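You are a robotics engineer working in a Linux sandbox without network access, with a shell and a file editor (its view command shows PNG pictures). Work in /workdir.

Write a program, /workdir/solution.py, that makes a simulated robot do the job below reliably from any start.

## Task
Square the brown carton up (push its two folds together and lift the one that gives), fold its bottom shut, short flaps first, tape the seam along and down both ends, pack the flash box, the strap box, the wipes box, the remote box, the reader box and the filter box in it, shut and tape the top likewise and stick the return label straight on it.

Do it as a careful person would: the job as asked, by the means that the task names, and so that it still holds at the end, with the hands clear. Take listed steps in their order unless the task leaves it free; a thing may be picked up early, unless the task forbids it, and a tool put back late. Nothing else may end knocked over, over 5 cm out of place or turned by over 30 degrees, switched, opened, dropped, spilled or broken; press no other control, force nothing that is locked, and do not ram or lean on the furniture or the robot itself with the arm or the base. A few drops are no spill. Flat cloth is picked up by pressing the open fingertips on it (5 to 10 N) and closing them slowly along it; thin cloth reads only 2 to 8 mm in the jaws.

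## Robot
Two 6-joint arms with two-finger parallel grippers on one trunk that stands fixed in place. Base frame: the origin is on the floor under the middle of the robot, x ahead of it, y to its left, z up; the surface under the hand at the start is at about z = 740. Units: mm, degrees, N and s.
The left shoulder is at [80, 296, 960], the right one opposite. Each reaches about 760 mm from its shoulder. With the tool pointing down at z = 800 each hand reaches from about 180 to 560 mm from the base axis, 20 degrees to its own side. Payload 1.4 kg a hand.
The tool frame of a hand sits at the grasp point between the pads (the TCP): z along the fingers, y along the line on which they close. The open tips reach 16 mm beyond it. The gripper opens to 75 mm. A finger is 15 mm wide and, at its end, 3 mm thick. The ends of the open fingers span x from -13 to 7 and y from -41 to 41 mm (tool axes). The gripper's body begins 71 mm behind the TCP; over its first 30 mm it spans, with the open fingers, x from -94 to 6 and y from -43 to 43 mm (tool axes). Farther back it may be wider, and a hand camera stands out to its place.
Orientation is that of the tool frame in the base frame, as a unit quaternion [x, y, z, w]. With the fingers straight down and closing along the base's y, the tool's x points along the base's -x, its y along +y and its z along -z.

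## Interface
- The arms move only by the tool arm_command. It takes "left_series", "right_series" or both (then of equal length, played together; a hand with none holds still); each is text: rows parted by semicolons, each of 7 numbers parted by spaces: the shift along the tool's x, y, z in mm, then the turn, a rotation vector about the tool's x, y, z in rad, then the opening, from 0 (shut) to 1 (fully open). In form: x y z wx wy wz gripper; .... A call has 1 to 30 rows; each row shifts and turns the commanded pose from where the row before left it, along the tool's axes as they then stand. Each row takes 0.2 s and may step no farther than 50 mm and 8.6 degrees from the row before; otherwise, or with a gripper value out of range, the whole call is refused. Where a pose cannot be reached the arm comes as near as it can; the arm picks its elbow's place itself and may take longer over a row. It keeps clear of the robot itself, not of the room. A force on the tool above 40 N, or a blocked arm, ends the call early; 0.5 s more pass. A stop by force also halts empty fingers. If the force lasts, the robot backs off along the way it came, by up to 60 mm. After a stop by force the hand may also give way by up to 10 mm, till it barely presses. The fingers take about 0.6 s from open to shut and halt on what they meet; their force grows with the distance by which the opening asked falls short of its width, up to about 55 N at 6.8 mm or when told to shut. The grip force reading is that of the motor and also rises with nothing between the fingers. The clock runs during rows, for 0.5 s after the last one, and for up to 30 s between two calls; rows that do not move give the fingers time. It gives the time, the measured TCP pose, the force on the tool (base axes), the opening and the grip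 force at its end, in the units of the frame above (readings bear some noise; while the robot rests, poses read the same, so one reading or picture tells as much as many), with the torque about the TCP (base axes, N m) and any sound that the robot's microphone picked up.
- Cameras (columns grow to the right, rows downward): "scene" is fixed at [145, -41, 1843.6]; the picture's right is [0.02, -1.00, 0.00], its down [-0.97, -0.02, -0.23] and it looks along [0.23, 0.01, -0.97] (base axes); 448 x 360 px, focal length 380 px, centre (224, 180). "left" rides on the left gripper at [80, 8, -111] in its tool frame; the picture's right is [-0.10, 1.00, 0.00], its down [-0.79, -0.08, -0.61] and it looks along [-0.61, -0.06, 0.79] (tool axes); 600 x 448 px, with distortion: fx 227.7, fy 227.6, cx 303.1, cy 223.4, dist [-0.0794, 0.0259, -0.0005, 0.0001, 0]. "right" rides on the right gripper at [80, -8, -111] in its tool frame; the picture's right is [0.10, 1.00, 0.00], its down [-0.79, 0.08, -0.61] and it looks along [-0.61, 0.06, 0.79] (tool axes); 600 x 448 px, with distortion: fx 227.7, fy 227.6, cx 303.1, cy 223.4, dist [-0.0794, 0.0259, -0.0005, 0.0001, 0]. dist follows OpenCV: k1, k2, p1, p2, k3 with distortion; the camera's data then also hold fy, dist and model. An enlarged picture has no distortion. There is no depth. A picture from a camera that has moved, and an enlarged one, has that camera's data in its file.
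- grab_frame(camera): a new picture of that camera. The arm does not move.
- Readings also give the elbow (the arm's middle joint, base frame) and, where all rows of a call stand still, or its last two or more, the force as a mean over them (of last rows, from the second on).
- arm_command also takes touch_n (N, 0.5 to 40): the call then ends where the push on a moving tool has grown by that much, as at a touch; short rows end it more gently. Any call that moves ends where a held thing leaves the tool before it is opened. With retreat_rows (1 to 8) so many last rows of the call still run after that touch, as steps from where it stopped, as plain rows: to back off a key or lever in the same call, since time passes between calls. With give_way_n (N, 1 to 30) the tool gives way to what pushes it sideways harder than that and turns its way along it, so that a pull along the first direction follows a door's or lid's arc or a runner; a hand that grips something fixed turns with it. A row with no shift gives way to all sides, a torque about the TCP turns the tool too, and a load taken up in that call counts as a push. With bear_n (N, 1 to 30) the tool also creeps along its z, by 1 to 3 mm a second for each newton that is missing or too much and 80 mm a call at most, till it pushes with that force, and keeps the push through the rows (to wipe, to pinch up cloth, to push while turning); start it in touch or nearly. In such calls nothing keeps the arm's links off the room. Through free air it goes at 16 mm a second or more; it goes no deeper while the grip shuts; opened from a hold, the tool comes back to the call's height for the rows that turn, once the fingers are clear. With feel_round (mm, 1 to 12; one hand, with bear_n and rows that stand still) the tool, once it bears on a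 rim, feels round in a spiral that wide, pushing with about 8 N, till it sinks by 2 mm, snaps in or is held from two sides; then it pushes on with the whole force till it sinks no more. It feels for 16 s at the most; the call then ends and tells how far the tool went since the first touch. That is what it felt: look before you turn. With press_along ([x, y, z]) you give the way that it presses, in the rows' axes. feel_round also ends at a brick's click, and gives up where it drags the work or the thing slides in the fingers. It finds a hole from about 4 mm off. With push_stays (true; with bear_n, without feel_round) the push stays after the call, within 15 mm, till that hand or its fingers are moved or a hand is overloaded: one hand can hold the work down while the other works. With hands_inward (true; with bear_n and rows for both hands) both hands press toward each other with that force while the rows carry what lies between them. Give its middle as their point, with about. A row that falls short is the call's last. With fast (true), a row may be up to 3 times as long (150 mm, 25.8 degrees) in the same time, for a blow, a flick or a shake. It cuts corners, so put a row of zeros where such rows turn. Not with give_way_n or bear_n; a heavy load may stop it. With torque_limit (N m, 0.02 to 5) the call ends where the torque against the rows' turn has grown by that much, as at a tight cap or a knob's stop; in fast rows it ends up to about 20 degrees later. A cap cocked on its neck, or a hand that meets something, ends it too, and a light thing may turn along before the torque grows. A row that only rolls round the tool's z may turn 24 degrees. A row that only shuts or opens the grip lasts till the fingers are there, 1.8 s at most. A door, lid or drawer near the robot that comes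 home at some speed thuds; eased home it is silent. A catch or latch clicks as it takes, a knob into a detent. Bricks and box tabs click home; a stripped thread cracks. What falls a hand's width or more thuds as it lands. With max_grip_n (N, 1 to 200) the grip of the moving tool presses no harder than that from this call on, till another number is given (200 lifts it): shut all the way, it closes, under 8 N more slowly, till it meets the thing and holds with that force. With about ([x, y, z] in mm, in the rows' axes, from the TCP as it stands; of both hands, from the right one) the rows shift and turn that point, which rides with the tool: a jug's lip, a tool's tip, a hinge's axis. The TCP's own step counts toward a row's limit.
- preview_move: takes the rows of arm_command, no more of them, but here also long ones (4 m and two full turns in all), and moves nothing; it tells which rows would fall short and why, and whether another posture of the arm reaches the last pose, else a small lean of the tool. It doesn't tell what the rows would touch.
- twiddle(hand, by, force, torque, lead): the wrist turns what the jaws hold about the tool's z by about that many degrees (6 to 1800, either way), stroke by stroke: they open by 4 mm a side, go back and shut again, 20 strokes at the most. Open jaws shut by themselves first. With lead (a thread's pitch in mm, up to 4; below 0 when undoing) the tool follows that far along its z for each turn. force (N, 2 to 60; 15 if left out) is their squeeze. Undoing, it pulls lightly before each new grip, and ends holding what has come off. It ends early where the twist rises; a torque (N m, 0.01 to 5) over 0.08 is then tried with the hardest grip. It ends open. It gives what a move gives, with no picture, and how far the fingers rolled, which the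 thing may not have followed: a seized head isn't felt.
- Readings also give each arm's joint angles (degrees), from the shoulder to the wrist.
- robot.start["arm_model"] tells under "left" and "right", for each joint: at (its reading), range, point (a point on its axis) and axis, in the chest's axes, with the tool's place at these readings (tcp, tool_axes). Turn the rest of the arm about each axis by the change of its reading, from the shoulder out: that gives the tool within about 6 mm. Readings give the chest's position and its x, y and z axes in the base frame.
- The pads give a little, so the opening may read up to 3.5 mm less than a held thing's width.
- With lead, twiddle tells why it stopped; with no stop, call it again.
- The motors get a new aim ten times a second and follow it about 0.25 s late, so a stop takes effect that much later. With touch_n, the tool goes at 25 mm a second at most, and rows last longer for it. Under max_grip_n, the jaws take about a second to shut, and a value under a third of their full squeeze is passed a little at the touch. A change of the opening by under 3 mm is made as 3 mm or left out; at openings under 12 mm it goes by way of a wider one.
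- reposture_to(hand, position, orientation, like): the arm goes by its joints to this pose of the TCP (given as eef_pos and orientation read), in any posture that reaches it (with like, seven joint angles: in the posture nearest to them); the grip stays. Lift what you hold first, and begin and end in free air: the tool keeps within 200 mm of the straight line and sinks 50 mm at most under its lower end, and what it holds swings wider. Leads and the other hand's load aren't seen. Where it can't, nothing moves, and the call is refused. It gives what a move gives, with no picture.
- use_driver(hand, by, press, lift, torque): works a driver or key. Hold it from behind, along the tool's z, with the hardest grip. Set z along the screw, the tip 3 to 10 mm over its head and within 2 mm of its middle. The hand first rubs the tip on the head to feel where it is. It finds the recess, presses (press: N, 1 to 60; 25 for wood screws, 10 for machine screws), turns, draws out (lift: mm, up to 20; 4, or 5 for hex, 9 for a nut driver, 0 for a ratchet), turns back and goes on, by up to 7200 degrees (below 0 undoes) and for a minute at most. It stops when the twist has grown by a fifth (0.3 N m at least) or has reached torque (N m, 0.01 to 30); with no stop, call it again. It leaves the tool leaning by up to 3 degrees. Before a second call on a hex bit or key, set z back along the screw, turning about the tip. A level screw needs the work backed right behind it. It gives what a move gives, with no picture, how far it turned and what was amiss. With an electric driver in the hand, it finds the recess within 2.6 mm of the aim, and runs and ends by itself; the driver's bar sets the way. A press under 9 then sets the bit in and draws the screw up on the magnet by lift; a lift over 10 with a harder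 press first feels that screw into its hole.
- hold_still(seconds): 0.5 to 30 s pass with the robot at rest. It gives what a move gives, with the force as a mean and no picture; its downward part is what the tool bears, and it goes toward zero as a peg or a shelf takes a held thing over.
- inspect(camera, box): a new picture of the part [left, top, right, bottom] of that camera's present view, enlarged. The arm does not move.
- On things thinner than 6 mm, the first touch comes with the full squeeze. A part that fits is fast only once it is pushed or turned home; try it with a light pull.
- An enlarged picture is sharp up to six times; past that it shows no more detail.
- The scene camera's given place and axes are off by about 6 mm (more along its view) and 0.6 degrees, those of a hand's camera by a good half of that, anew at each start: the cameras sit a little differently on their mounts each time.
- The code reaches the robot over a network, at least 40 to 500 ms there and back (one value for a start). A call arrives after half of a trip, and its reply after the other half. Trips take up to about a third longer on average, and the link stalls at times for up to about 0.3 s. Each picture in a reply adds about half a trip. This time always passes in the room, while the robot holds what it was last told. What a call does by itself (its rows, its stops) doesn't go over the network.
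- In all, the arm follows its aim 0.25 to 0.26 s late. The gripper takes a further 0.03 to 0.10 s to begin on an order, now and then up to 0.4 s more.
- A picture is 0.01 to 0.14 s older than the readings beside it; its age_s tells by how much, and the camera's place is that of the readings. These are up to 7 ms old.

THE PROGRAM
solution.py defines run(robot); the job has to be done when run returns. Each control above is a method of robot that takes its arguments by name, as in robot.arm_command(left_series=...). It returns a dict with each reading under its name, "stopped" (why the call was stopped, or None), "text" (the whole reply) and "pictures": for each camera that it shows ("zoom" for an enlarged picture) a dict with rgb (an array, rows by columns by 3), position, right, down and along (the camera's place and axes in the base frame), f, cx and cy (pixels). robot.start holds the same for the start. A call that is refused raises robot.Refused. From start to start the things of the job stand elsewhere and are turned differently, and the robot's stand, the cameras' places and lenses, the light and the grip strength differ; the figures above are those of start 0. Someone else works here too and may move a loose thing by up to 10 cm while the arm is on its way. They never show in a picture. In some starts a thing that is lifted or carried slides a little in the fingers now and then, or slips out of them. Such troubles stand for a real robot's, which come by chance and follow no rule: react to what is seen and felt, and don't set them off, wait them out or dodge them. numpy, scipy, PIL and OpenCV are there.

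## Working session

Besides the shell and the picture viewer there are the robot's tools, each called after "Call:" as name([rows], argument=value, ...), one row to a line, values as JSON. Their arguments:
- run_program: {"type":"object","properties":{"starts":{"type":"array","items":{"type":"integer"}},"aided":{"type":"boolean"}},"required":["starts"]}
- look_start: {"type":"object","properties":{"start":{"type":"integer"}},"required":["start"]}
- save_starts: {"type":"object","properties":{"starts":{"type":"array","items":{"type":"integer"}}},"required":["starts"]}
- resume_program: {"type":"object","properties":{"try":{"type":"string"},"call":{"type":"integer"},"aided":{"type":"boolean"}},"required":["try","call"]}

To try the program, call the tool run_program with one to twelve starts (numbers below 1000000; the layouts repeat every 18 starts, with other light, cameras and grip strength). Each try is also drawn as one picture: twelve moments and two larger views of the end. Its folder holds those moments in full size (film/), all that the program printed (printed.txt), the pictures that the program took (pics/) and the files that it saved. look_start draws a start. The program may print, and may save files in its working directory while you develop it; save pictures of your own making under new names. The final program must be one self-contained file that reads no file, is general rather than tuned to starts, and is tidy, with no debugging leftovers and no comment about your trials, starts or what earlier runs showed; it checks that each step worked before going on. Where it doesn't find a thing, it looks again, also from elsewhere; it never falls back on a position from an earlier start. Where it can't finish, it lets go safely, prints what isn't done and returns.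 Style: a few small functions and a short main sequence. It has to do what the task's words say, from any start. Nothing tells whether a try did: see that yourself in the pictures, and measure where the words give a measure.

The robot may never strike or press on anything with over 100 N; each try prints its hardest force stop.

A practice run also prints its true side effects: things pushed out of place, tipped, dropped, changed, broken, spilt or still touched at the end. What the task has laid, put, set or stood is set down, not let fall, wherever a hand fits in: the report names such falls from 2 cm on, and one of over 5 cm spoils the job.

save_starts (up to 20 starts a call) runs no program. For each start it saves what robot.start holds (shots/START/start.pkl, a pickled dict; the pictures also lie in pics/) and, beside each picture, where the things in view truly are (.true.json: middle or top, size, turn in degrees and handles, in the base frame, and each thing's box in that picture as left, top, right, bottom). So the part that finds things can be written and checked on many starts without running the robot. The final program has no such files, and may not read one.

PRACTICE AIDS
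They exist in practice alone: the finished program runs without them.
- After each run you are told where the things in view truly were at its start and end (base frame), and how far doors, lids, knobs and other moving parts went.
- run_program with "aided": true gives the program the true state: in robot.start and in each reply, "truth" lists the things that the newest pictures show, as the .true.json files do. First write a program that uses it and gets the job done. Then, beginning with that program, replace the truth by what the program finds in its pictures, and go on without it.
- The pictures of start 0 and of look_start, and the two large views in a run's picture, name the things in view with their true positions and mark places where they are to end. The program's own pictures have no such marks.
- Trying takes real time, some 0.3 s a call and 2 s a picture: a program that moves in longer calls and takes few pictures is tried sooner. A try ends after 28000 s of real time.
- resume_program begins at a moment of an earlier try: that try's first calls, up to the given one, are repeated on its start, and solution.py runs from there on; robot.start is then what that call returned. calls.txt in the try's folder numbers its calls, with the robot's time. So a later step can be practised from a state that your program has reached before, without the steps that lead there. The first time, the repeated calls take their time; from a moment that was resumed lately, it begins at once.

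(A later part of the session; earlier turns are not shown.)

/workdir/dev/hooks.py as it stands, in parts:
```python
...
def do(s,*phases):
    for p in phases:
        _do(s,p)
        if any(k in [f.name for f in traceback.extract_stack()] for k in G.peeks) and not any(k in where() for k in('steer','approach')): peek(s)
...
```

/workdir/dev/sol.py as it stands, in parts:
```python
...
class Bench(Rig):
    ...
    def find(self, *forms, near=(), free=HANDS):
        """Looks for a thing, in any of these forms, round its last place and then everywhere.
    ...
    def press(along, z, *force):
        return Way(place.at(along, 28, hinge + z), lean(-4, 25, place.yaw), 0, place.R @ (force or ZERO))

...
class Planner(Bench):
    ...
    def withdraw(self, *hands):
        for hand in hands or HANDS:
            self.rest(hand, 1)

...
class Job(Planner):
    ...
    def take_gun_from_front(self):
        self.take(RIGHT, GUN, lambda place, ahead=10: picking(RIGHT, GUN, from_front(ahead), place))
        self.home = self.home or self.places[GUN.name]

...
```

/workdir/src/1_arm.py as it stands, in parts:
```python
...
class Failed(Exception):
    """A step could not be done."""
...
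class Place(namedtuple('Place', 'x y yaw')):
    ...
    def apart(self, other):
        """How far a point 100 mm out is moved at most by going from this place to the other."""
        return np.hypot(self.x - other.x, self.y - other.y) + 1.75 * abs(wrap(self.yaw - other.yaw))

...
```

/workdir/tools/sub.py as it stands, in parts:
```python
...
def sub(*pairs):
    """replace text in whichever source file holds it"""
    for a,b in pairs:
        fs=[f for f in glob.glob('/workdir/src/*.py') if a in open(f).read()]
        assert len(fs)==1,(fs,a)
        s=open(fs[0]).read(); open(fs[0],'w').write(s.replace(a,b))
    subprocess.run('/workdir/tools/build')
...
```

```bash
cd /workdir; cat dev/hooks.py dev/exp_main.py dev/feas.py; cat tools/ed tools/ll tools/build
```

```text
"""development aids: logs, saved pictures, truth"""
import pickle,sys,glob,os,time,traceback,numpy as np,cv2
import sol
from sol import *
np.set_printoptions(precision=1,suppress=True,linewidth=250)
class G: n=0; t=0; truth={}; f=None; rig=None; cpu=0; t0=time.time(); peeks=()
def log(*a):
    if G.f is None: G.f=open('log.txt','w')
    print(' '.join(str(x) for x in a).replace('[ ','[').replace('  ',' ').replace('  ',' '),file=G.f,flush=True)
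class Spy:
    def __init__(s,robot): s.robot=robot; s.start=robot.start; s.Refused=robot.Refused; s.note(robot.start)
    def note(s,r):
        G.t=r.get('t',G.t); G.last=r
        for t in r.get('truth',[]): G.truth[t['name']]=dict(t,n=G.n)
    def __getattr__(s,name):
        def f(**k):
            G.n+=1; r=getattr(s.robot,name)(**k); s.note(r); return r
        return f
def where():
    return '/'.join([f.name for f in traceback.extract_stack() if f.filename.endswith(('sol.py','exp.py')) and f.name not in('run','play','move','go','picture','view','note','looks','<listcomp>','attempt','<lambda>','do')][-3:])
def state(rig,arms,extra=''):
    r=G.last; more={k:v for k,v in r.items() if not k.startswith(('left','right','chest','stop')) and k not in('t','text','pictures','truth')}
    more.update({k:v for k,v in r.items() if 'out of reach' in k})
    for a in arms:
        at=a.aim.at if a.aim.at.any() else TIP; p=a.point(at)
        log(f'#{G.n} t={G.t} {where()} {a.hand[0]} p{p} e{p-a.aim.tcp-a.aim.R@at} F{a.force} w{a.width} q{a.q.round().astype(int)}',(r.get('stopped') or '')[:70],more or '',extra); more=''
_play=Rig.play
def play(s,rows,options):
    for a in rows:
        q=a.solve([w for w,_ in rows[a]])-a.offsets; m=slack(q).min(-1)
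        if m.min()<0: log('LIMIT',where(),a.hand,round(m.min()),q[m.argmin()])
    r=_play(s,rows,options); state(s,rows); return r
Rig.play=play
_pic=Rig.picture
def picture(s,points,camera):
    rgb,given=_pic(s,points,camera); G.rgb=rgb; return rgb,given
Rig.picture=picture
_view=Rig.view
def view_(s,points,camera='scene',**k):
    v=_view(s,points,camera,**k)
    pickle.dump(dict(png=cv2.imencode('.png',G.rgb)[1],kinds=cv2.imencode('.png',v.kinds)[1],lens=tuple(v.lens),raw=tuple(v.given),cam=camera,where=where(),truth=dict(G.truth),n=G.n,wood=s.wood[camera],
        arms={h:dict(q=a.q,joints=a.joints(),width=a.width,reading=a.reading,held=a.load.balls,force=a.force) for h,a in s.arms.items()}),open(f'p{G.n:04d}_{camera}.pkl','wb'))
    return v
Rig.view=view_
def load(f):
    d=pickle.load(open(f,'rb')); d['rgb']=cv2.imdecode(d.pop('png'),1); d['lens']=Lens(*d['lens']); d['raw']=Lens(*d['raw'])
    if 'kinds' in d: d['v']=View(d['lens'],cv2.imdecode(d['kinds'],0),d['raw'])
    return d
TRUE={'tray':('loan tray',90),'carton':('brown carton',90),'tape gun':('red tape gun',0),'label feeder':('return label',90)}
def true_place(name):
    k,off=TRUE.get(name,(name,90)); t=G.truth.get(k)
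    return t and Place(*(t['handles'][0] if 'gun' in k else t['centre'])[:2],t['yaw']+off).moved(0,-75*(name=='carton'))
_note=Bench.note
def note(s,thing,place):
    t=true_place(thing.name); d=None if t is None else vec(place.x-t.x,place.y-t.y,wrap(place.yaw-t.yaw,180))
    log(f'@{G.n} {where()} {thing.name}',vec(*place),'' if d is None else f'off{d}'); return _note(s,thing,place)
Bench.note=note
_solve=Calibration.solve
def solve(s):
    t=time.process_time(); r=_solve(s); x=s.errors
    log('CAL %.2f'%r,len(s.sightings),len(s.misses(x)),x[:6],x[6:12],x[12:15],x[18:21],x[21:27],x[27:30],x[33:36],'cpu %.0f'%(time.process_time()-t)); return r
Calibration.solve=solve
def save(job,name):
    job.wait(); r=job.robot; job.robot=None
    pickle.dump(dict(job=job,n=G.n,truth=G.truth,name=name,key=keyof(G.last)),open(f's_{name}.pk','wb')); job.robot=r; log(f'=== {name} call {G.n} t={G.t} cpu {time.process_time():.0f} wall {time.time()-G.t0:.0f}')
def keyof(r): return vec(r['t'],*r['left_eef_pos'],*r['right_eef_pos'])
def restore(robot):
    best=None
    for f in sorted(glob.glob('/workdir/runs/*/s_*.pk'),reverse=True):
        try: d=pickle.load(open(f,'rb'))
        except Exception: continue
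        miss=norm(np.r_[d['job'].left.reading[0],d['job'].right.reading[0]]-keyof(robot.start)[1:])+(abs(d['key'][0]-robot.start['t']) if 'key' in d else .3)
        if best is None or miss<best[0]: best=miss,d,f
        if miss<.6: break
    miss,d,f=best; log('RESTORED',f,'miss %.1f'%miss); job=d['job']; job.robot=robot; G.n=d['n']; G.truth=d['truth']
    if 'key' not in d and d['name'] in('prepare','turn_gun'): job.note(FLAT,job.places['carton'].moved(0,-75))
    for a in job.arms.values():
        a.read(robot.start)
        if not hasattr(a,'held'): a.carry()
    return job,d['name']
def shots(run,start=None,cam='*'):
    fs=glob.glob(f'/workdir/runs/{run:03d}_start{"*" if start is None else start}/p[0-9]*_{cam}.pkl')
    return sorted((load(f) for f in fs),key=lambda d:d['n'])
def montage(ims,cols=4,h=300,out='m',names=None):
    ims=[cv2.resize(i,(int(i.shape[1]*h/i.shape[0]),h),interpolation=cv2.INTER_AREA if i.shape[0]>h else cv2.INTER_CUBIC) for i in ims]; w=max(i.shape[1] for i in ims)
    m=np.zeros((h*((len(ims)+cols-1)//cols),w*min(cols,len(ims)),3),'uint8')
    for k,i in enumerate(ims):
        m[k//cols*h:k//cols*h+h,k%cols*w:k%cols*w+i.shape[1]]=i
        if names: cv2.putText(m,str(names[k]),(k%cols*w+2,k//cols*h+12),0,.4,(0,255,255))
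    cv2.imwrite(f'/workdir/pics/{out}.png',m[...,::-1])
PAL=np.array([(255,0,255),(220,200,160),(140,90,50),(255,140,0),(0,130,130),(255,0,0),(0,200,0),(0,0,255),(255,255,0),(128,128,128),(0,0,0),(255,255,255)],'uint8')
def start(n): return pickle.load(open(f'/workdir/shots/{n}/start.pkl','rb'))
def draw(rgb,lens,shape,k=2):
    im=cv2.resize(rgb,None,fx=k,fy=k,interpolation=cv2.INTER_CUBIC)
    for p,_ in shape: cv2.polylines(im,[cv2.convexHull((lens.project(p)*16*k-8).astype(np.int32))],True,(0,255,255),1,cv2.LINE_AA,4)
    return im
def truth_line():
    T={k:v for k,v in G.truth.items() if v['n']>G.n-4}
    s=' '.join(''.join(w[0] for w in k.split()[2:])+'=%.0f'%v['now'] for k,v in sorted(T.items()) if 'now' in v and abs(v['now'])>2.5 and not k.endswith(('back wall','right wall')))
    c=T.get('brown carton'); i=T.get('brown carton inside')
    return s+(f" in{vec(*i['top'])} {i['yaw']}" if i else f" front{vec(*c['centre'])} {c['yaw']}" if c else '')
def note2(s,thing,place):
    if thing.name!='carton' or thing is FLAT: return note(s,thing,place)
    log(f'@{G.n} {where()} carton',vec(*place),truth_line() if 'find' in where() else ''); return _note(s,thing,place)
Bench.note=note2
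_spot=Bench.spot
def spot(s,forms,views,starts,*a):
    r=_spot(s,forms,views,starts,*a)
    if starts and not r:
        p=search(views,forms[0].shape,starts); sh=placed(forms[0].shape,*p); log(f'?{G.n} {where()} {forms[0].name} rejected',vec(*p),['%.2f/%.2f'%(v.seen(sh),v.match(sh)) for v in views])
    return r
Bench.spot=spot

def peek(job,tag=''):
    job.robot.grab_frame(camera='scene'); log('>>',tag,truth_line())
def resumed(run,st,name):
    f=f'/workdir/runs/{run:03d}_start{st}/s_{name}.pk'; open('/workdir/dev/from','w').write(f); print(f'{run:03d}_start{st}',pickle.load(open(f,'rb'))['n'])

_do=Planner.do
def do(s,*phases):
    for p in phases:
        _do(s,p)
        if any(k in [f.name for f in traceback.extract_stack()] for k in G.peeks) and not any(k in where() for k in('steer','approach')): peek(s)
Planner.do=do

def boxes_line():
    i=G.truth['brown carton inside']; P=Place(*i['top'][:2],i['yaw']).facing(G.job.places['carton'].yaw)
    return ' '.join(f"{b.name[:3]}{P.local(vec(*t['centre'])).round()}{wrap(t['yaw']+90-P.yaw,180):.0f}/{t.get('tilt')}" for b in BOXES for t in [G.truth.get(b.name)] if t and t['n']>G.n-3 and norm(P.local(vec(*t['centre']))[:2])<170)

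_recover=Planner.recover
def recover(s):
    e=sys.exc_info(); log('FAIL',' < '.join(f'{f.name}:{f.lineno}' for f in traceback.extract_tb(e[2])[:0:-1] if f.filename.endswith('sol.py')),e[1]); peek(s); return _recover(s)
Planner.recover=recover
_check=Planner.check_grasp
def check(s,hand):
    a=s.arms[hand]; g=a.grasp; _check(s,hand); t=G.truth.get(TRUE.get(a.held.name,(a.held.name,))[0]); p,R=a.grasp.pose(*a.pose()); p0,R0=g.pose(*a.pose())
    c=vec(94,17,769) if 'gun' in a.held.name else a.held.freight.middle
    log(f'GRASP@{G.n}',a.held.name,g.local(a.grasp.p),rotvec(g.R.T@a.grasp.R),'true-was',vec(*t['centre'])-p0-R0@c,'true-now',vec(*t['centre'])-p-R@c,'tilt',t.get('tilt'),'age',G.n-t['n'])
Planner.check_grasp=check
_stays=Bench.stays
def stays(s,name,near):
    r=_stays(s,name,near)
    if not r: log(f'MOVED@{G.n}',name,true_place(name) and vec(*true_place(name)),vec(*s.places[name]))
    return r
Bench.stays=stays
from hooks import *
import json
def key(s): return s[1].__name__+''.join(map(str,s[2:]))
def run(robot):
    cfg=json.load(open('/workdir/dev/cfg.json')); G.peeks=cfg.get('peeks',()); keys=[key(s) for s in STEPS]; first=0
    if robot.start['t']>0: job,name=restore(robot); first=keys.index({'pack_four':'pack3'}.get(name,name))+1
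    else: job=Job(robot)
    G.job=job
    for s in STEPS[first:]:
        job.attempt(*s[1:])
        if s[1].__name__=='pack': robot.grab_frame(camera='left'); robot.grab_frame(camera='scene'); log('>> BOXES',boxes_line())
        save(job,key(s))
        if key(s)==cfg['until']: break
"""plans the whole job on ideal arms for the known layouts"""
import sys; from hooks import *
T="""210,-80|425,270,0|400,5,0|336,-388,10|474,-510,0|635,-70,0; 180,24|397,374,-4|300,104,33|283,-233,5|478,-452,-3|634,55,-9; 220,-32|405,314,1|422,66,-22|317,-346,17|491,-486,-9|655,25,-14; 310,138|548,436,185|500,205,0|436,-188,10|574,-310,0|740,135,0; 305,-10|495,295,3|455,44,17|422,-310,5|555,-468,-9|765,20,-20; 175,-24|390,325,0|319,81,20|308,-333,15|447,-473,-14|615,2,-9; 262,-65|497,240,-4|424,-20,-9|400,-368,0|552,-544,-4|758,-2,-6; 258,96|447,425,13|409,137,1|373,-230,13|538,-394,0|753,105,1; 255,38|490,368,-3|405,108,-7|365,-275,12|484,-455,0|712,44,3; 352,-15|572,312,2|542,69,-15|488,-321,6|607,-470,6|840,12,-19; 250,130|465,470,0|409,175,19|423,-196,24|575,-355,-26|742,140,-9; 312,129|525,467,0|514,215,22|424,-158,7|620,-322,2|795,176,-10; 256,-4|480,325,0|397,62,19|415,-324,14|562,-472,-21|746,49,-12; 210,40|410,382,0|394,127,-3|334,-270,8|518,-456,34|688,30,0; 315,-14|530,324,0|535,66,-3|413,-319,10|620,-481,7|770,-38,10; 165,34|383,372,-2|391,107,-9|300,-280,10|363,-448,9|655,55,13; 275,-24|470,315,4|500,48,-2|403,-330,4|540,-486,18|710,-29,7; 208,74|421,418,4|371,156,-4|338,-237,11|423,-415,23|657,94,7"""
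LAY=[[Place(*(list(map(float,p.split(',')))+[0])[:3]) for p in l.split('|')] for l in T.split(';')]
for l in LAY: l[2]=l[2].moved(0,-75)
OFF=[(105,44),(105,-46),(-100,44),(-108,-46),(-5,-46),(0,44)]
class Fake:
    Refused=ValueError
    def __init__(s,st): s.start=st; s.p={h:Arm(h,st).reading for h in HANDS}; s.g={h:75 for h in HANDS}; s.t=0
    def read(s):
        r=dict(t=round(s.t,1),stopped=None)
        for h,(p,R) in s.p.items():
            q=inverse(p,R,SHOULDER[h]); k=SIDE[h]; r.update({h+'_eef_pos':list(p),h+'_orientation':Rotation.from_matrix(R).as_quat(),h+'_joint angles':[-k*q[0],q[1],0,q[2],q[3],90-k*q[4],-k*q[5]],h+'_wrist_force':[0,0,0.],h+'_gripper_width':max(s.g[h],s.hold if h==s.hand else 0),h+'_grip_force':0})
        return r
    hold=0; hand=None
    def arm_command(s,**k):
        for h in s.p:
            for row in k.get(h+'_series','').split(';'):
                if not row: continue
                v=vec(*row.split()); p,R=s.p[h]; s.p[h]=(p+R@v[:3],R@Rotation.from_rotvec(v[3:6]).as_matrix()); s.g[h]=75*v[6]
                assert norm(v[:3])<=50 and np.degrees(norm(v[3:6]))<=8.6,('LONG ROW',h,v)
        s.t+=.8+.2*(max(k.get(h+'_series','').count(';') for h in HANDS)+1); return s.read()
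    def hold_still(s,seconds): s.t+=seconds; return s.read()
class Dry(Job):
    def calibrate(s): pass
    def survey(s):
        for t,p in zip((TOP,TRAY,FLAT,GUN,FEEDER,LEAFLET),s.lay): s.note(t,p)
    def find(s,*forms,**k):
        t=forms[0]; p=s.places[t.name]
        if 'box' in t.name: p=s.lay[1].moved(*OFF[[b.name for b in BOXES].index(t.name)]).facing(0); s.robot.robot.hold,s.robot.robot.hand=box_size(t)[1],LEFT
        if 'gun' in t.name: s.robot.robot.hold,s.robot.robot.hand=19,RIGHT
        return s.note(t,p)
    def do(s,*phases):
        for p in phases:
            for h,a in s.arms.items():
                if h in p:
                    q=a.solve(p[h]); sl=slack(q).min(-1); cl={n:s.clearance(h,q,p[h][0].grip,[m for m in [*s.blocks,*HANDS] if m!=n]).min() for n in [*s.blocks,*HANDS] if n!=h and n!='carton' and not(n.endswith(' box') and 'pack' in where()) and not(n=='tape gun' and 'gun' in where())}
                    if sl.min()<s.worst.get(h,(5,))[0]: k=q[sl.argmin()]; s.worst[h]=(round(sl.min()),'j%d'%np.minimum(k-LOWER,UPPER-k).argmin())
                    n=min(cl,key=cl.get)
                    if cl[n]<s.worst.get(h+"c",(-2,))[0] and not(name=="label" and n in HANDS) and not(n=='table' and a.load.weight>2): s.worst[h+'c']=(round(cl[n]),n)
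            super().do(p)
if __name__=='__main__':
  os.makedirs('/tmp/dry',exist_ok=True); os.chdir('/tmp/dry')
  for n in map(int,sys.argv[1:]):
    f=Fake(start(0)); j=Dry(Spy(f)); j.lay=LAY[n]; out=[]; t0=time.process_time()
    for name in STEPS:
        j.worst={}
        try: getattr(j,name)()
        except Failed as e: out.append(f'{name} FAILED {e}'); break
        p=j.places['tape gun' if name=='turn_gun' else 'carton']
        if j.worst or name in('stand_up','turn_bottom','turn_gun','flip_again','turn_top'): out.append(name+' %.0f,%.0f,%.0f'%p+''.join(f' !{h[0]}:{a},{b}' for h,(a,b) in j.worst.items()))
    print(n,'t%.0f cpu%.0f'%(f.t,time.process_time()-t0),'; '.join(out),flush=True)
#!/bin/bash
# runs a python edit script from stdin with sub() and fn() at hand
cd /workdir/tools; { echo "from sub import *"; cat; } | python3 -
#!/bin/bash
# ll [start] [from-pattern] [lines]: log of the newest run
sed 's/  */ /g; s/\[ /[/g; s/ \]/]/g; s/\. / /g; s/\.\]/]/g; s/ q\[[^]]*\]/'"${Q:+&}"'/' $(/workdir/tools/last $1)/log.txt | sed -n "/${2:-.}/,\$p" | grep -vE "${V:-travel}" | cut -c1-${W:-170} | head -${3:-60}
#!/bin/bash
cd /workdir; cat src/[0-9]*.py > dev/sol.py
```

```bash
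cd /workdir; cat tools/sub.py; tools/ed <<'E'
sub(("""            dict(step=8, left=[press(-58, 32), press(-52, 2, 0, 0, -3), press(-50, -17, 0, 0, -13)]),
""","""            dict(left=[press(-58, 60)]),
            dict(step=8, left=[press(-58, 32), press(-52, 2, 0, 0, -3), press(-50, -17, 0, 0, -13)]),
"""),
("""        while self.find(GUN).apart(self.home) > 25:
            self.take_gun_from_front()
            self.lay(RIGHT, self.home)
            self.withdraw(RIGHT)
""","""        self.take_gun_from_front()
        self.lay(RIGHT, self.home)
        self.withdraw(RIGHT)
        if self.find(GUN).apart(self.home) > 30:
            raise Failed('the tape gun is not back in its place')
"""),
("""        self.do(let_go, back)
""","""        self.do(let_go, back)
        self.withdraw()
"""))
E
cmp dev/exp.py dev/exp_main.py; ls runs | tail -5
```

```text
import glob,subprocess
def sub(*pairs):
    """replace text in whichever source file holds it"""
    for a,b in pairs:
        fs=[f for f in glob.glob('/workdir/src/*.py') if a in open(f).read()]
        assert len(fs)==1,(fs,a)
        s=open(fs[0]).read(); open(fs[0],'w').write(s.replace(a,b))
    subprocess.run('/workdir/tools/build')
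def fn(name,text):
    """replace the function or method of this name"""
    import re
    hits=[(f,m) for f in glob.glob('/workdir/src/*.py') for m in re.finditer(r'^( *)(def|class) %s\b'%name,open(f).read(),re.M)]
    ind=len(text.lstrip('\n'))-len(text.lstrip('\n').lstrip(' ')) if text else None
    if len(hits)>1: hits=[h for h in hits if len(h[1][1])==ind]
    assert len(hits)==1,(name,hits)
    f,m=hits[0]; s=open(f).read(); e=re.compile(r'\n+(?= {0,%d}[^ \n])'%len(m[1])).search(s,m.end()); end=e.start() if e else len(s.rstrip('\n'))
    open(f,'w').write(s[:m.start()]+text.strip('\n')+s[end:] if text else s[:m.start()]+s[end:].lstrip('\n'))
    subprocess.run('/workdir/tools/build')
099_start11
100_start11
101_start11
102_start11
103_start11
```

Call:
resume_program(try="103_start11", call=418, aided=true)

```text
start 11: the program ran to its end; ended at 1465 s after 437 calls; force stops 1, the hardest at 40 N; side effects: none; picture: runs/104_start11/film.png
truly, at the start (base frame, mm): brown carton middle [514.0, 215.0, 742.0], turned -68.0 degrees; flash box middle [635.0, 508.0, 764.0], turned -91.0 degrees; brown carton inside top [473.0, 198.0, 818.0], turned -68.0 degrees; strap box middle [634.0, 418.0, 760.0], turned -91.0 degrees; wipes box middle [430.0, 511.0, 758.0], turned -91.0 degrees; remote box middle [421.0, 422.0, 757.0], turned -91.0 degrees; reader box middle [524.0, 420.0, 755.0], turned -91.0 degrees; filter box middle [530.0, 510.0, 754.0], turned -91.0 degrees; return label middle [624.0, -329.0, 815.0], turned -89.0 degrees; brown carton back bottom flap middle [489.0, 42.0, 751.0], turned to 0.0 degrees (shut 90.0, open 0.0); brown carton front bottom flap middle [432.0, 181.0, 742.0], turned to 0.0 degrees (shut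 90.0, open 0.0); brown carton right bottom flap middle [506.0, 11.0, 744.0], turned to -0.0 degrees (shut 90.0, open 0.0); brown carton left bottom flap middle [422.0, 215.0, 748.0], turned to 0.0 degrees (shut 90.0, open 0.0); red tape gun middle [514.0, -129.0, 769.0], turned 7.0 degrees; brown carton back wall middle [571.0, 76.0, 751.0], turned to 178.0 degrees (shut 90.0, open 0.0); brown carton left wall middle [501.0, 247.0, 748.0], turned to 2.0 degrees (shut 90.0, open 0.0)
truly, at the end (base frame, mm): brown carton inside top [374.0, 268.0, 748.0], turned -24.0 degrees; return label middle [624.0, -329.0, 815.0], turned -89.0 degrees; brown carton left wall middle [270.0, 314.0, 792.0], turned to 91.1 degrees (shut 90.0, open 0.0); brown carton left top flap middle [305.0, 297.0, 839.0], turned to 90.0 degrees (shut 90.0, open 0.0); brown carton front top flap middle [389.0, 303.0, 843.0], turned to 90.3 degrees (shut 90.0, open 0.0); brown carton back top flap middle [355.0, 234.0, 843.0], turned to 90.1 degrees (shut 90.0, open 0.0); brown carton back wall middle [340.0, 199.0, 792.0], turned to 88.9 degrees (shut 90.0, open 0.0); brown carton right top flap middle [440.0, 239.0, 838.0], turned to 91.0 degrees (shut 90.0, open 0.0); red tape gun middle [434.0, -253.0, 769.0], turned 79.0 degrees; loan tray middle [529.0, 466.0, 746.0], turned -91.0 degrees
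truly, parts that move: brown carton back bottom flap turns from 90 (shut) to 0 (open) degrees: 0 at the start, 0 to 90.2 on the way, 90 at the end; brown carton front bottom flap turns from 90 (shut) to 0 (open) degrees: 0 at the start, 0 to 90.2 on the way, 90 at the end; brown carton right bottom flap turns from 90 (shut) to 0 (open) degrees: -0 at the start, -0 to 89.9 on the way, 89.7 at the end; brown carton left bottom flap turns from 90 (shut) to 0 (open) degrees: 0 at the start, 0 to 89.9 on the way, 89.8 at the end; brown carton back wall turns from 90 (shut) to 0 (open) degrees: 178 at the start, 88.9 to 178 on the way, 88.9 at the end; brown carton left wall turns from 90 (shut) to 0 (open) degrees: 2 at the start, 2 to 91.1 on the way, 91.1 at the end; brown carton back top flap turns from 90 (shut) to 0 (open) degrees: -0.8 at the start, -0.8 to 91.2 on the way, 90.1 at the end; brown carton left top flap turns from 90 (shut) to 0 (open) degrees: 0.3 at the start, -0.1 to 109.1 on the way, 90 at the end
```

```bash
cd /workdir; ls runs | tail -3; W=200 tools/ll 11 . 200
```

```text
102_start11
103_start11
104_start11
RESTORED /workdir/runs/103_start11/s_pack_four.pk miss 0.3
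@419 turn_between/swivel/find carton [428.4 63 5.8] lbf=90 lw=91 in[434 64 748] -174.0
@420 swivel/approach/find carton [429.4 63.5 6.3] in[434 64 748] -174.0
@424 swivel/approach/find carton [432.4 62.5 4.8] fbf=90 lw=91 in[434 64 748] -174.0
#425 t=710.5 turn_between/swivel/approach r p[454.4 -13.4 952.3] e[2.2 -1.4 -0.1] F[0 0.6 0.1] w49.5 
#426 t=713.4 turn_between/swivel/approach r p[453.7 -11.3 895.2] e[1.5 0.8 2.8] F[-0.2 -0.1 0.7] w49.5 
#430 t=716.2 turn_between/swivel r p[453.5 -12.3 894.7] e[1.3 -0.2 2.3] F[1.5 1.1 0.3] w2.6 
#431 t=722.0 turn_between/swivel r p[477.4 88.9 896.3] e[8.9 -0.5 3.9] F[0.7 0.4 -0.3] w2.6 
#432 t=723.2 turn_between/swivel r p[474 90.6 896.3] e[5.5 1.2 3.9] F[0 -0.8 0.4] w50.1 
#433 t=724.9 turn_between/swivel r p[470.6 88.1 952.7] e[2.1 -1.3 0.3] F[-1.1 0.2 -0.2] w50.1 
@433 turn_between/swivel carton [392.5 76 90] 
@437 turn_between/swivel/find carton [402 76.5 88] in[409 75 748] -92.0
@437 turn_between carton [402 76.5 -92] 
=== turn_between call 438 t=735.5 cpu 2 wall 120
@439 take/approach/find reader box [523.5 419.7 -1] off[-0.5 -0.3 0]
@443 take/approach/find reader box [528.5 419.7 -1] off[4.5 -0.3 0]
#444 t=741.6 pack/take/approach l p[519.8 420 834.6] e[-1 0.2 3.9] F[-1.3 -0.6 0.6] w65.7 
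#445 t=745.5 pack/take/approach l p[534.8 422 755.7] e[-1.4 2.4 5] F[0 1.4 0.6] w65.7 
#449 t=749.2 pack/take l p[535.7 420.6 755.1] e[-0.6 1 4.4] F[1.7 0.5 2.2] w41.3 
#450 t=751.6 pack/take l p[519.2 419.6 838.9] e[-1.7 -0.3 -1.9] F[0.7 0.8 -0.4] w41.3 
@452 pack/find carton [402 76.5 -92] bbf=90 fbf=90 lbf=90 lw=91 in[409 75 748] -92.0
GRASP@456 reader box [-5 -0 -3] [-0 1.1 -0] true-was [4.4 10 -2.8] true-now [4.3 7.2 2.1] tilt 5 age 0
#457 t=760.0 pack l p[399.4 26.1 978.7] e[-0.7 3.8 8.1] F[-0.2 0.2 0.4] w41.3 
#458 t=765.4 pack l p[436.1 16.1 783.1] e[0.9 -1.9 8.5] F[-0.9 1.1 0.4] w41.3 
#460 t=767.8 pack l p[435.6 17.4 782.2] e[0.4 -0.7 7.6] F[0.1 0.6 0.3] w50.3 
#461 t=771.8 pack l p[399.8 23.6 972] e[-0.3 1.3 1.4] F[0.2 1.3 -0.5] w50.3 
>> BOXES fla[-62 -39 767]2/0 str[-66 34 763]0/0 wip[-58 42 793]4/0 rem[-59 -42 800]-3/0 rea[40 42 758]-1/0
=== pack4 call 466 t=781.5 cpu 4 wall 162
@467 take/approach/find filter box [526 510.8 -1] off[-4 0.8 0]
@471 take/approach/find filter box [524 510.3 -0.5] off[-6 0.3 0.5]
#472 t=787.2 pack/take/approach l p[512.2 511.9 831.1] e[-4.1 1.5 0.4] F[0.5 0.9 -0.7] w75.0 
#473 t=791.2 pack/take/approach l p[531.6 511.7 755.9] e[-0.2 1.4 5.2] F[-2.6 -0.7 0.6] w75.0 
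MOVED@476 filter box [455 521 -4] [524 510.3 -0.5]
#477 t=794.6 pack/take/approach l p[513.3 507.7 825.9] e[-3.1 -2.7 -4.8] F[0.5 0.2 -0.2] w75.0 
?480 take/approach/find filter box rejected [656 582.3 41.5] ['0.00/0.00', '0.00/0.00']
@482 take/approach/find filter box [451.7 522.8 -3.2] off[-3.3 1.8 0.8]
@486 take/approach/find filter box [449.2 522.8 -3.5] off[-5.8 1.8 0.5]
#487 t=801.2 pack/take/approach l p[438.1 522.7 828.1] e[-3.4 -0.6 -2.6] F[1.3 0.9 -0.5] w75.0 
#488 t=805.1 pack/take/approach l p[455.5 524.5 753.9] e[-1.4 2.1 3.2] F[-0.8 -0.9 0.4] w75.0 
#492 t=808.7 pack/take l p[455.5 523.1 752.7] e[-1.4 0.8 2] F[-0.9 -0.3 -0.4] w53.3 
#493 t=811.1 pack/take l p[441.1 524.4 839.1] e[-0.4 1.2 -1.6] F[1.3 0.6 -1.5] w53.3 
?495 pack/find carton rejected [402 76.5 -92] ['0.97/0.55']
?496 pack/find/seek carton rejected [403 76.5 -92] ['0.95/0.54']
?499 pack/find/seek carton rejected [403 76.5 -92] ['0.95/0.54']
?502 pack/find/seek carton rejected [401.5 77.5 -91.5] ['0.95/0.54', '0.96/0.43']
?505 pack/find/seek carton rejected [403 76.5 -92] ['0.95/0.54', '0.92/0.58']
?508 pack/find/seek carton rejected [402.5 76.5 -92] ['0.95/0.54', '0.97/0.52']
?509 pack/find/seek carton rejected [402.6 76.7 -91.5] ['0.95/0.53']
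?512 pack/find/seek carton rejected [438.8 33.1 -5] ['0.09/0.59']
?518 pack/find/seek carton rejected [403.8 73.5 -92.8] ['0.74/0.49']
FAIL find:960 < pack:1590 the carton is not to be seen
>> lbf=90 lw=91 rbf=90 in[409 75 748] -92.0
GRASP@524 filter box [1 -0 -1] [0 -0.7 0] true-was [5.3 -2.7 1.7] true-now [4.2 -2.6 2.3] tilt 0 age 0
#525 t=869.9 recover/lay l p[455.8 525.3 765.1] e[1.6 2.8 6.8] F[-0.9 0.3 0.2] w53.3 
#526 t=871.0 recover/lay l p[453.2 523.5 757.3] e[-1 1 2.1] F[1 0.8 -1.3] w53.3 
#527 t=872.0 recover/lay l p[453.4 524.2 757.4] e[-0.9 1.7 2.2] F[-0.6 -0.4 0.5] w75.0 
#528 t=874.2 recover/lay l p[438.1 522.5 833.3] e[-0.3 -0.9 -2] F[0.7 0.2 0.7] w75.0 
@528 recover/lay filter box [449.2 522.8 -3.5] off[-3.8 -0.2 -0.5]
@532 take/approach/find filter box [448.7 524.3 -3.5] off[-4.3 1.3 -0.5]
@536 take/approach/find filter box [446.7 523.8 -3] off[-6.3 0.8 0]
#537 t=886.2 pack/take/approach l p[440.2 523.3 828.5] e[1.2 -1 -2.2] F[-0.5 0.1 -0.6] w74.8 
#538 t=890.1 pack/take/approach l p[453.6 525.6 753.9] e[-0.8 2.2 3.2] F[-0.1 0.3 0.6] w74.8 
#542 t=893.6 pack/take l p[452.7 525 752] e[-1.7 1.6 1.3] F[-0.3 0.1 0.3] w53.3 
#543 t=896.0 pack/take l p[438.7 524 840.8] e[-0.3 -0.3 0.1] F[1.1 0.2 -0.3] w53.3 
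?545 pack/find carton rejected [402 76.5 -92] ['0.97/0.55']
?546 pack/find/seek carton rejected [403 76.5 -92] ['0.95/0.54']
?549 pack/find/seek carton rejected [403 76.5 -92] ['0.95/0.54']
?552 pack/find/seek carton rejected [402.5 76.5 -92] ['0.95/0.54', '0.96/0.51']
?555 pack/find/seek carton rejected [403 76.5 -92] ['0.95/0.54', '0.46/0.53']
?558 pack/find/seek carton rejected [402.5 76.5 -91.8] ['0.95/0.54', '0.96/0.50']
?559 pack/find/seek carton rejected [402.4 77.7 -91.5] ['0.94/0.54']
@562 pack/find carton [404.4 70.8 -93] lbf=90 lw=91 in[409 75 748] -92.0
GRASP@566 filter box [3.5 -0 -2.5] [0 0 0] true-was [5 -1.1 -1.9] true-now [5.2 3.1 -1.3] tilt 6 age 0
#567 t=935.6 pack l p[399 22 975.2] e[-2.9 -1.4 4.6] F[-0.3 -0.3 0.3] w53.3 
#568 t=941.4 pack l p[367.9 20.4 775.5] e[-0.7 -1.7 7.6] F[1.6 -0.7 0.1] w53.3 
#570 t=943.8 pack l p[367.8 20.5 774.1] e[-0.8 -1.6 6.2] F[-0.5 0.1 0.9] w62.3 
#571 t=948.0 pack l p[399.9 26 971.9] e[-2 2.6 1.3] F[-1.3 0.2 -0.5] w62.3 
>> BOXES fla[-62 -39 767]2/0 str[-66 34 763]0/0 wip[-58 42 793]4/0 rem[-59 -42 800]-3/0 rea[40 42 758]-1/0 fil[50 -36 757]-1/0
=== pack5 call 577 t=963.3 cpu 25 wall 357
?578 fold_short_flaps/approach/find carton rejected [401.9 76.3 -91.8] ['0.97/0.48']
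?579 approach/find/seek carton rejected [403.2 75.5 -91.8] ['0.95/0.48']
?583 approach/find/seek carton rejected [403.4 75.9 -92] ['0.95/0.48']
?586 approach/find/seek carton rejected [403.4 75.9 88] ['0.95/0.52', '0.71/0.36']
@590 fold_short_flaps/approach/find carton [403.4 74.8 -91] bbf=90 lbf=90 lw=91 in[409 75 748] -92.0
@597 fold_short_flaps/approach/find carton [402.4 75.3 -91] lw=91 rbf=90 in[409 75 748] -92.0
#598 t=1010.2 shut_top/fold_short_flaps/approach l p[401.3 223.6 951.8] e[-3.6 1.8 2.8] F[0.1 -0.2 -0.3] w0.0 
#598 t=1010.2 shut_top/fold_short_flaps/approach r p[403.9 -72 948.4] e[4.1 -0.8 -0.6] F[0.3 -0.8 1] w0.0 
#599 t=1012.8 shut_top/fold_short_flaps/approach l p[404.6 210.7 905.6] e[-0.2 1.9 4.6] F[-0.2 0.5 0.7] w0.0 
#599 t=1012.8 shut_top/fold_short_flaps/approach r p[402.3 -57.6 901.5] e[2.3 0.6 0.5] F[-0.2 0.3 0.4] w0.0 
#604 t=1021.2 shut_top/fold_short_flaps l p[402.2 128.5 834.8] e[-1 4.5 5.1] F[0.4 0.5 4.5] w0.0 
#604 t=1021.2 shut_top/fold_short_flaps r p[403.7 0.2 789.1] e[2.6 -1.9 0] F[0.2 1.9 1.3] w0.0 
>> bbf=90 lbf=90 ltf=103 lw=91 rbf=90 rtf=151 in[409 75 748] -92.0
#607 t=1035.7 shut_top/fold_short_flaps l p[403 124.9 958.5] e[-0.3 1.6 -2] F[-0.8 0.5 -0.7] w0.0 
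#607 t=1035.7 shut_top/fold_short_flaps r p[403 26.9 959.7] e[1.5 -0.4 -0.8] F[-2.2 -2.2 -1.6] w0.0 
>> bbf=90 ltf=61 lw=91 rbf=90 rtf=92 front[485 73 792] -92.0
@613 fold_short_flaps/expect/find carton [402.4 76.3 -92] ltf=61 lw=91 in[409 75 748] -92.0
=== shut_top call 614 t=1052.4 cpu 32 wall 431
@615 turn_top/swivel/find carton [402.4 76.3 -92] ltf=61 lw=91 in[409 75 748] -92.0
@616 swivel/approach/find carton [402.4 76.3 -92] ltf=61 lw=91 in[409 75 748] -92.0
@620 swivel/approach/find carton [402.4 75.3 -92] bbf=90 fbf=90 ltf=61 lw=91 rbf=90 rtf=92 in[409 75 748] -92.0
#621 t=1062.8 turn_top/swivel/approach l p[474.7 62.9 956.3] e[-3.1 3.7 4] F[-0.4 -0.5 -0.8] w50.1 
#622 t=1065.8 turn_top/swivel/approach l p[477.2 62.1 898.4] e[-0.7 2.9 6] F[-1.3 0.7 1] w50.1 
#626 t=1068.4 turn_top/swivel l p[477.8 60.5 898.1] e[-0.1 1.3 5.7] F[0.5 0 1.1] w2.6 
#627 t=1074.2 turn_top/swivel l p[474.7 144.5 896.8] e[-0.9 6.6 4.4] F[0.7 0.8 4.4] w2.6 
#628 t=1075.4 turn_top/swivel l p[474.5 141.3 895.6] e[-1.1 3.4 3.2] F[-0.3 0.8 0.9] w49.8 
#629 t=1077.0 turn_top/swivel l p[474.1 139.4 951.2] e[-1.5 1.6 -1.2] F[-1 1.1 -1.5] w49.8 
@629 turn_top/swivel carton [440.8 69 -16.8] 
@632 turn_top/swivel/find carton [437.8 78 -18.3] ltf=61 lw=91 rtf=92 in[446 79 748] -19.0
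=== turn_top call 633 t=1083.2 cpu 34 wall 465
@634 seal/approach/find carton [437.8 78 -18.8] in[446 79 748] -19.0
@640 seal/approach/find carton [437.3 78 -18.5] bbf=90 fbf=90 ltf=61 lw=91 rbf=90 rtf=92 in[446 79 748] -19.0
#641 t=1094.2 tape_top/seal/approach l p[391 126.1 958.5] e[-0.3 3.1 5.5] F[-0.4 0.1 0.2] w0.0 
#641 t=1094.2 tape_top/seal/approach r p[385 -27.2 955] e[-1.5 -0.4 -3] F[-0.8 -0.2 -0.8] w0.0 
#642 t=1096.8 tape_top/seal/approach l p[389.6 125.1 908.6] e[-1.6 2.2 5.6] F[0.6 0 0.7] w0.0 
#647 t=1102.0 tape_top/seal l p[390.2 124.8 830.5] e[-8.6 4.4 4.5] F[-2 0.6 19.6] w0.0 
>> bbf=90 ltf=109 lw=91 rbf=90 rtf=92 front[470 151 792] -19.0
#649 t=1104.6 tape_top/seal r p[400.9 7.6 906.5] e[2.4 -1.7 -2.5] F[-0.3 -1 1.5] w0.0 
>> bbf=90 ltf=109 lw=91 rbf=90 rtf=92 front[470 151 792] -19.0
#651 t=1110.2 tape_top/seal l p[389.6 122.9 831] e[-9.3 2.5 5] F[0.8 2.6 16.1] w0.0 
#651 t=1110.2 tape_top/seal r p[431.3 63.8 843] e[-15.2 5.8 -1.5] F[-4.2 2.3 15.2] w0.0 
>> bbf=90 btf=91 fbf=90 ltf=109 lw=91 rbf=90 rtf=100 front[470 151 792] -19.0
#653 t=1116.9 tape_top/seal l p[457.1 189.9 942.1] e[-0.4 4.5 3.7] F[0.5 0.2 0.7] w0.0 
#654 t=1118.5 tape_top/seal l p[448.8 160 907.9] e[1 3.8 -1.1] F[0.9 1.4 -0.2] w0.0 
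>> bbf=90 btf=90 fbf=90 ltf=90 lw=91 rbf=90 rtf=92 in[446 79 748] -19.0
#656 t=1123.3 tape_top/seal l p[418.6 104 849.3] e[9 5.1 4.8] F[0.4 0.3 5.7] w0.0 
#656 t=1123.3 tape_top/seal r p[431.4 65 845.9] e[-15.1 7 1.4] F[-1.5 1 13.8] w0.0 
>> bbf=90 btf=90 fbf=90 ftf=90 ltf=90 lw=91 rbf=90 rtf=92 in[446 79 748] -19.0
#658 t=1126.2 tape_top/seal l p[400.7 83.4 847.9] e[5.7 6 2.9] F[-0.1 2.5 13.8] w0.0 
>> bbf=90 btf=90 fbf=90 ftf=89 ltf=90 lw=91 rbf=90 rtf=92 in[446 79 748] -19.0
#660 t=1129.4 tape_top/seal r p[425.3 17.2 932.7] e[5.5 0.9 -1.8] F[1.9 1.7 -0.6] w0.0 
>> bbf=90 btf=90 ftf=89 ltf=90 lw=91 rtf=92 front[470 151 792] -18.0
@661 tape_top/seal carton [437.3 78 -18.5] 
@663 take/approach/find tape gun [388.3 -392.6 69.8] off[-6.7 -4.6 0.8]
@667 take/approach/find tape gun [388.3 -394.1 69.5] off[-6.7 -6.1 0.5]
#668 t=1137.7 seal/take/approach r p[406.4 -354.8 828.9] e[3.8 1.1 -1.2] F[1.6 -0.5 -1.1] w59.9 
#669 t=1141.5 seal/take/approach r p[409.2 -344.5 751.9] e[2.6 0.5 1.8] F[-0.2 0.5 0.5] w59.9 
#673 t=1144.3 tape_top/seal/take r p[408.8 -344 751.7] e[2.1 1 1.6] F[-0.2 -0.8 1.8] w21.8 
>> bbf=90 btf=90 ftf=89 ltf=90 lw=91 rtf=92 front[470 151 792] -18.0
#675 t=1146.8 tape_top/seal/take r p[404.9 -355.2 835.1] e[2.4 0.7 -5] F[-0.5 0.9 -4.1] w21.8 
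>> btf=90 ftf=89 ltf=90 lw=91 rtf=92 front[470 151 792] -18.0
@679 tape_top/seal/find carton [434.8 78 -19.5] btf=90 ftf=89 ltf=90 lw=91 rtf=92 front[470 151 792] -18.0
GRASP@684 tape gun [0 0 0] [0 0.8 0] true-was [2.6 1.4 -3.6] true-now [2.4 0.9 -3.6] tilt 91 age 0
#685 t=1160.1 tape_top/seal r p[575.2 29.9 900.9] e[-1 2.1 0.9] F[-1.4 -0.4 -3.9] w21.8 
>> btf=90 ftf=89 ltf=90 lw=91 rtf=92 front[470 151 792] -18.0
#687 t=1162.4 tape_top/seal r p[566 29.3 794.2] e[-0.8 -1.9 1.2] F[-2.8 -1.3 -3.5] w21.8 
>> btf=90 ftf=89 ltf=90 lw=91 rtf=92 front[470 151 792] -18.0
#689 t=1169.2 tape_top/seal l p[401 81.8 848] e[8.5 3.6 3] F[1.3 2 12.8] w0.0 {'heard': 'rip, snap, rip, rip'} 
#689 t=1169.2 tape_top/seal r p[546.4 42.2 859.2] e[1.5 3.3 -2.4] F[0.8 -0.5 -3.4] w21.8 
#690 t=1175.9 tape_top/seal l p[401.3 81.9 848.4] e[8.8 3.7 3.4] F[1.6 0.3 12] w0.0 {'heard': 'rip, rip, rip'} 
#690 t=1175.9 tape_top/seal r p[495.1 56.5 854.5] e[9 -3.3 -2] F[2.1 0.8 3.8] w21.8 
#691 t=1179.2 tape_top/seal l p[401.3 81.9 848.4] e[8.8 3.7 3.4] F[1.6 0.3 12.7] w0.0 {'heard': 'rip, rip'} 
#691 t=1179.2 tape_top/seal r p[470.1 66.6 853.8] e[6.9 -1.4 -2.7] F[0.6 0.9 2.4] w21.8 
>> btf=90 ftf=90 ltf=90 lw=91 rtf=92 front[470 151 792] -18.0
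#693 t=1183.4 tape_top/seal l p[429.9 135.4 847.1] e[-2.8 3.6 2.1] F[-0.1 3.3 15.2] w0.0 
>> btf=90 ftf=90 ltf=90 lw=91 rtf=92 front[470 151 792] -18.0
#695 t=1190.2 tape_top/seal l p[430.1 136.3 847.6] e[-2.5 4.5 2.6] F[-0.3 1.2 13.9] w0.0 {'heard': 'rip, rip, rip, rip'} 
#695 t=1190.2 tape_top/seal r p[385.8 95.6 854.5] e[4.8 -1.5 -2] F[1 -0.2 2.8] w21.8 
#696 t=1196.9 tape_top/seal l p[430.1 136.1 847.9] e[-2.6 4.3 2.9] F[0.3 1.2 13.2] w0.0 {'heard': 'rip, rip, rip'} 
#696 t=1196.9 tape_top/seal r p[315.9 125.7 844.2] e[-0.2 5.6 0.8] F[-0.2 -0.1 -3.7] w21.8 
#697 t=1201.6 tape_top/seal l p[427.3 135.3 846.4] e[-5.4 3.5 1.4] F[3.6 0.5 22.2] w0.0 {'heard': 'rip, rip, snap, rip'} 
#697 t=1201.6 tape_top/seal r p[328.5 116.1 791.8] e[8.2 -2.4 6.8] F[-7.5 2.4 -3.4] w21.8 
>> btf=90 ftf=90 ltf=90 lw=91 rtf=92 front[470 151 792] -18.0
#699 t=1204.3 tape_top/seal r p[330.3 117.9 791] e[10 -0.6 6] F[-8.8 2.8 -4.1] w21.8 {'heard': 'snap'} 
>> btf=90 ftf=90 ltf=90 lw=91 rtf=92 front[470 151 792] -18.0
#701 t=1206.0 tape_top/seal l p[429.5 135 847.6] e[-3.2 3.2 2.6] F[-0.9 1.5 13.9] w0.0 
#701 t=1206.0 tape_top/seal r p[303.4 130.3 785.9] e[0.5 5.6 -4.1] F[0.3 0.8 -4.5] w21.8 
>> btf=90 ftf=90 ltf=90 lw=91 rtf=92 front[470 151 792] -18.0
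#703 t=1209.0 tape_top/seal l p[450.5 189 920.4] e[-2.2 0.6 5.4] F[0.7 -0.3 -0.2] w0.0 
#703 t=1209.0 tape_top/seal r p[292.6 134.9 890.4] e[-0.8 6.9 -4.6] F[-0.4 -0.6 -4.9] w21.8 
>> btf=90 ftf=90 ltf=90 lw=91 rtf=92 front[470 151 792] -18.0
GRASP@710 tape gun [-0.5 -0 10] [0 31.9 0] true-was [7.2 6.1 1.3] true-now [8.2 9.5 14.4] tilt 2 age 0
#711 t=1225.4 tape_top/seal/lay r p[426.4 -335.5 786.8] e[15.4 -2 37.7] F[-3.7 -1.2 17.1] w21.8 
>> btf=90 ltf=90 rtf=92 front[470 151 792] -18.0
#713 t=1226.3 tape_top/seal/lay r p[426.3 -336.4 785.9] e[15.3 -3 39.8] F[-4.4 0.1 25.8] w21.8 
>> btf=90 ltf=90 rtf=92 front[470 151 792] -18.0
#715 t=1227.3 tape_top/seal/lay r p[425.4 -337 771.6] e[-0 -0 0] F[0.1 -1.7 -0.8] w51.6 stopped in row 1 (right hand): the force on the tool passed its limit 
FAIL do:1367 < lay:1444 < seal:1581 < tape_top:1653 a hand was stopped
>> btf=90 ltf=90 rtf=92 front[470 151 792] -18.0
#717 t=1228.7 recover r p[425.7 -337.4 770.5] e[0.3 -0.3 -1.1] F[-0.4 -0.6 0.8] w61.6 
#718 t=1231.5 recover r p[417.1 -352.4 892.5] e[-1 2.6 -4.8] F[-0.2 -0.9 -0.3] w61.6 
@721 seal/approach/find carton [438.3 76.5 -18.5] btf=90 rtf=92 front[470 151 792] -18.0
@727 seal/approach/find carton [436.3 78 -19.8] bbf=90 btf=90 ftf=90 ltf=90 lw=91 rtf=92 front[470 151 792] -18.0
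#728 t=1246.5 tape_top/seal/approach l p[393.4 129.8 956] e[2.2 5.9 3] F[-1 0.4 -0.4] w0.0 
#728 t=1246.5 tape_top/seal/approach r p[380.7 -26.1 946.6] e[-2.4 -0.5 -11.4] F[1 0.2 -0.5] w0.0 
#729 t=1249.1 tape_top/seal/approach l p[393.1 129.1 910.5] e[1.9 5.2 7.5] F[0.2 0.1 0.3] w0.0 
#734 t=1254.2 tape_top/seal l p[387.2 130.9 844.9] e[-11.6 9.6 18.9] F[-6.1 2.3 26.3] w0.0 
>> bbf=90 btf=90 ftf=90 ltf=90 lw=91 rtf=92 front[470 151 792] -18.0
#736 t=1256.5 tape_top/seal r p[392.1 11.2 899.6] e[-3.9 1.1 -9.4] F[-1.6 0.1 1.1] w0.0 
>> bbf=90 btf=90 ftf=90 ltf=90 lw=91 rtf=92 front[470 151 792] -18.0
#738 t=1262.6 tape_top/seal l p[390.7 132.6 851.4] e[-0 -0 0] F[-0.1 -0.1 -0.1] w0.0 stopped in row 24 (right hand): the arm was blocked; the commanded pos 
#738 t=1262.6 tape_top/seal r p[429.7 75.6 855.7] e[0 -0 -0] F[0.2 -0.6 -0.1] w0.0 stopped in row 24 (right hand): the arm was blocked; the commanded pos 
FAIL do:1367 < seal:1569 < tape_top:1653 a hand was stopped
>> bbf=90 btf=90 ftf=90 ltf=90 lw=91 rtf=92 front[470 151 792] -18.0
@743 seal/approach/find carton [440.3 74 -19.5] bbf=90 btf=90 ftf=90 ltf=90 lw=91 rtf=92 front[473 148 792] -19.0
@749 seal/approach/find carton [436.8 74.5 -20.3] btf=90 ftf=90 ltf=90 lw=91 rtf=92 front[473 148 792] -19.0
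#750 t=1283.2 tape_top/seal/approach l p[389.8 118.4 944.7] e[-2.3 -2.4 -8.3] F[1.1 -0.2 -0.4] w0.0 
#750 t=1283.2 tape_top/seal/approach r p[381.4 -32.3 945.3] e[-1.4 -3.6 -12.7] F[1.4 0.9 -0.4] w0.0 
#751 t=1285.8 tape_top/seal/approach l p[389.3 116.2 900] e[-2.8 -4.6 -3] F[0.1 0.4 0] w0.0 
#756 t=1290.9 tape_top/seal l p[382.2 119.2 843.2] e[-17.4 1.2 17.2] F[-6.4 3.1 33.2] w0.0 
>> bbf=90 btf=90 ftf=90 ltf=90 lw=91 rtf=92 front[473 148 792] -19.0
```

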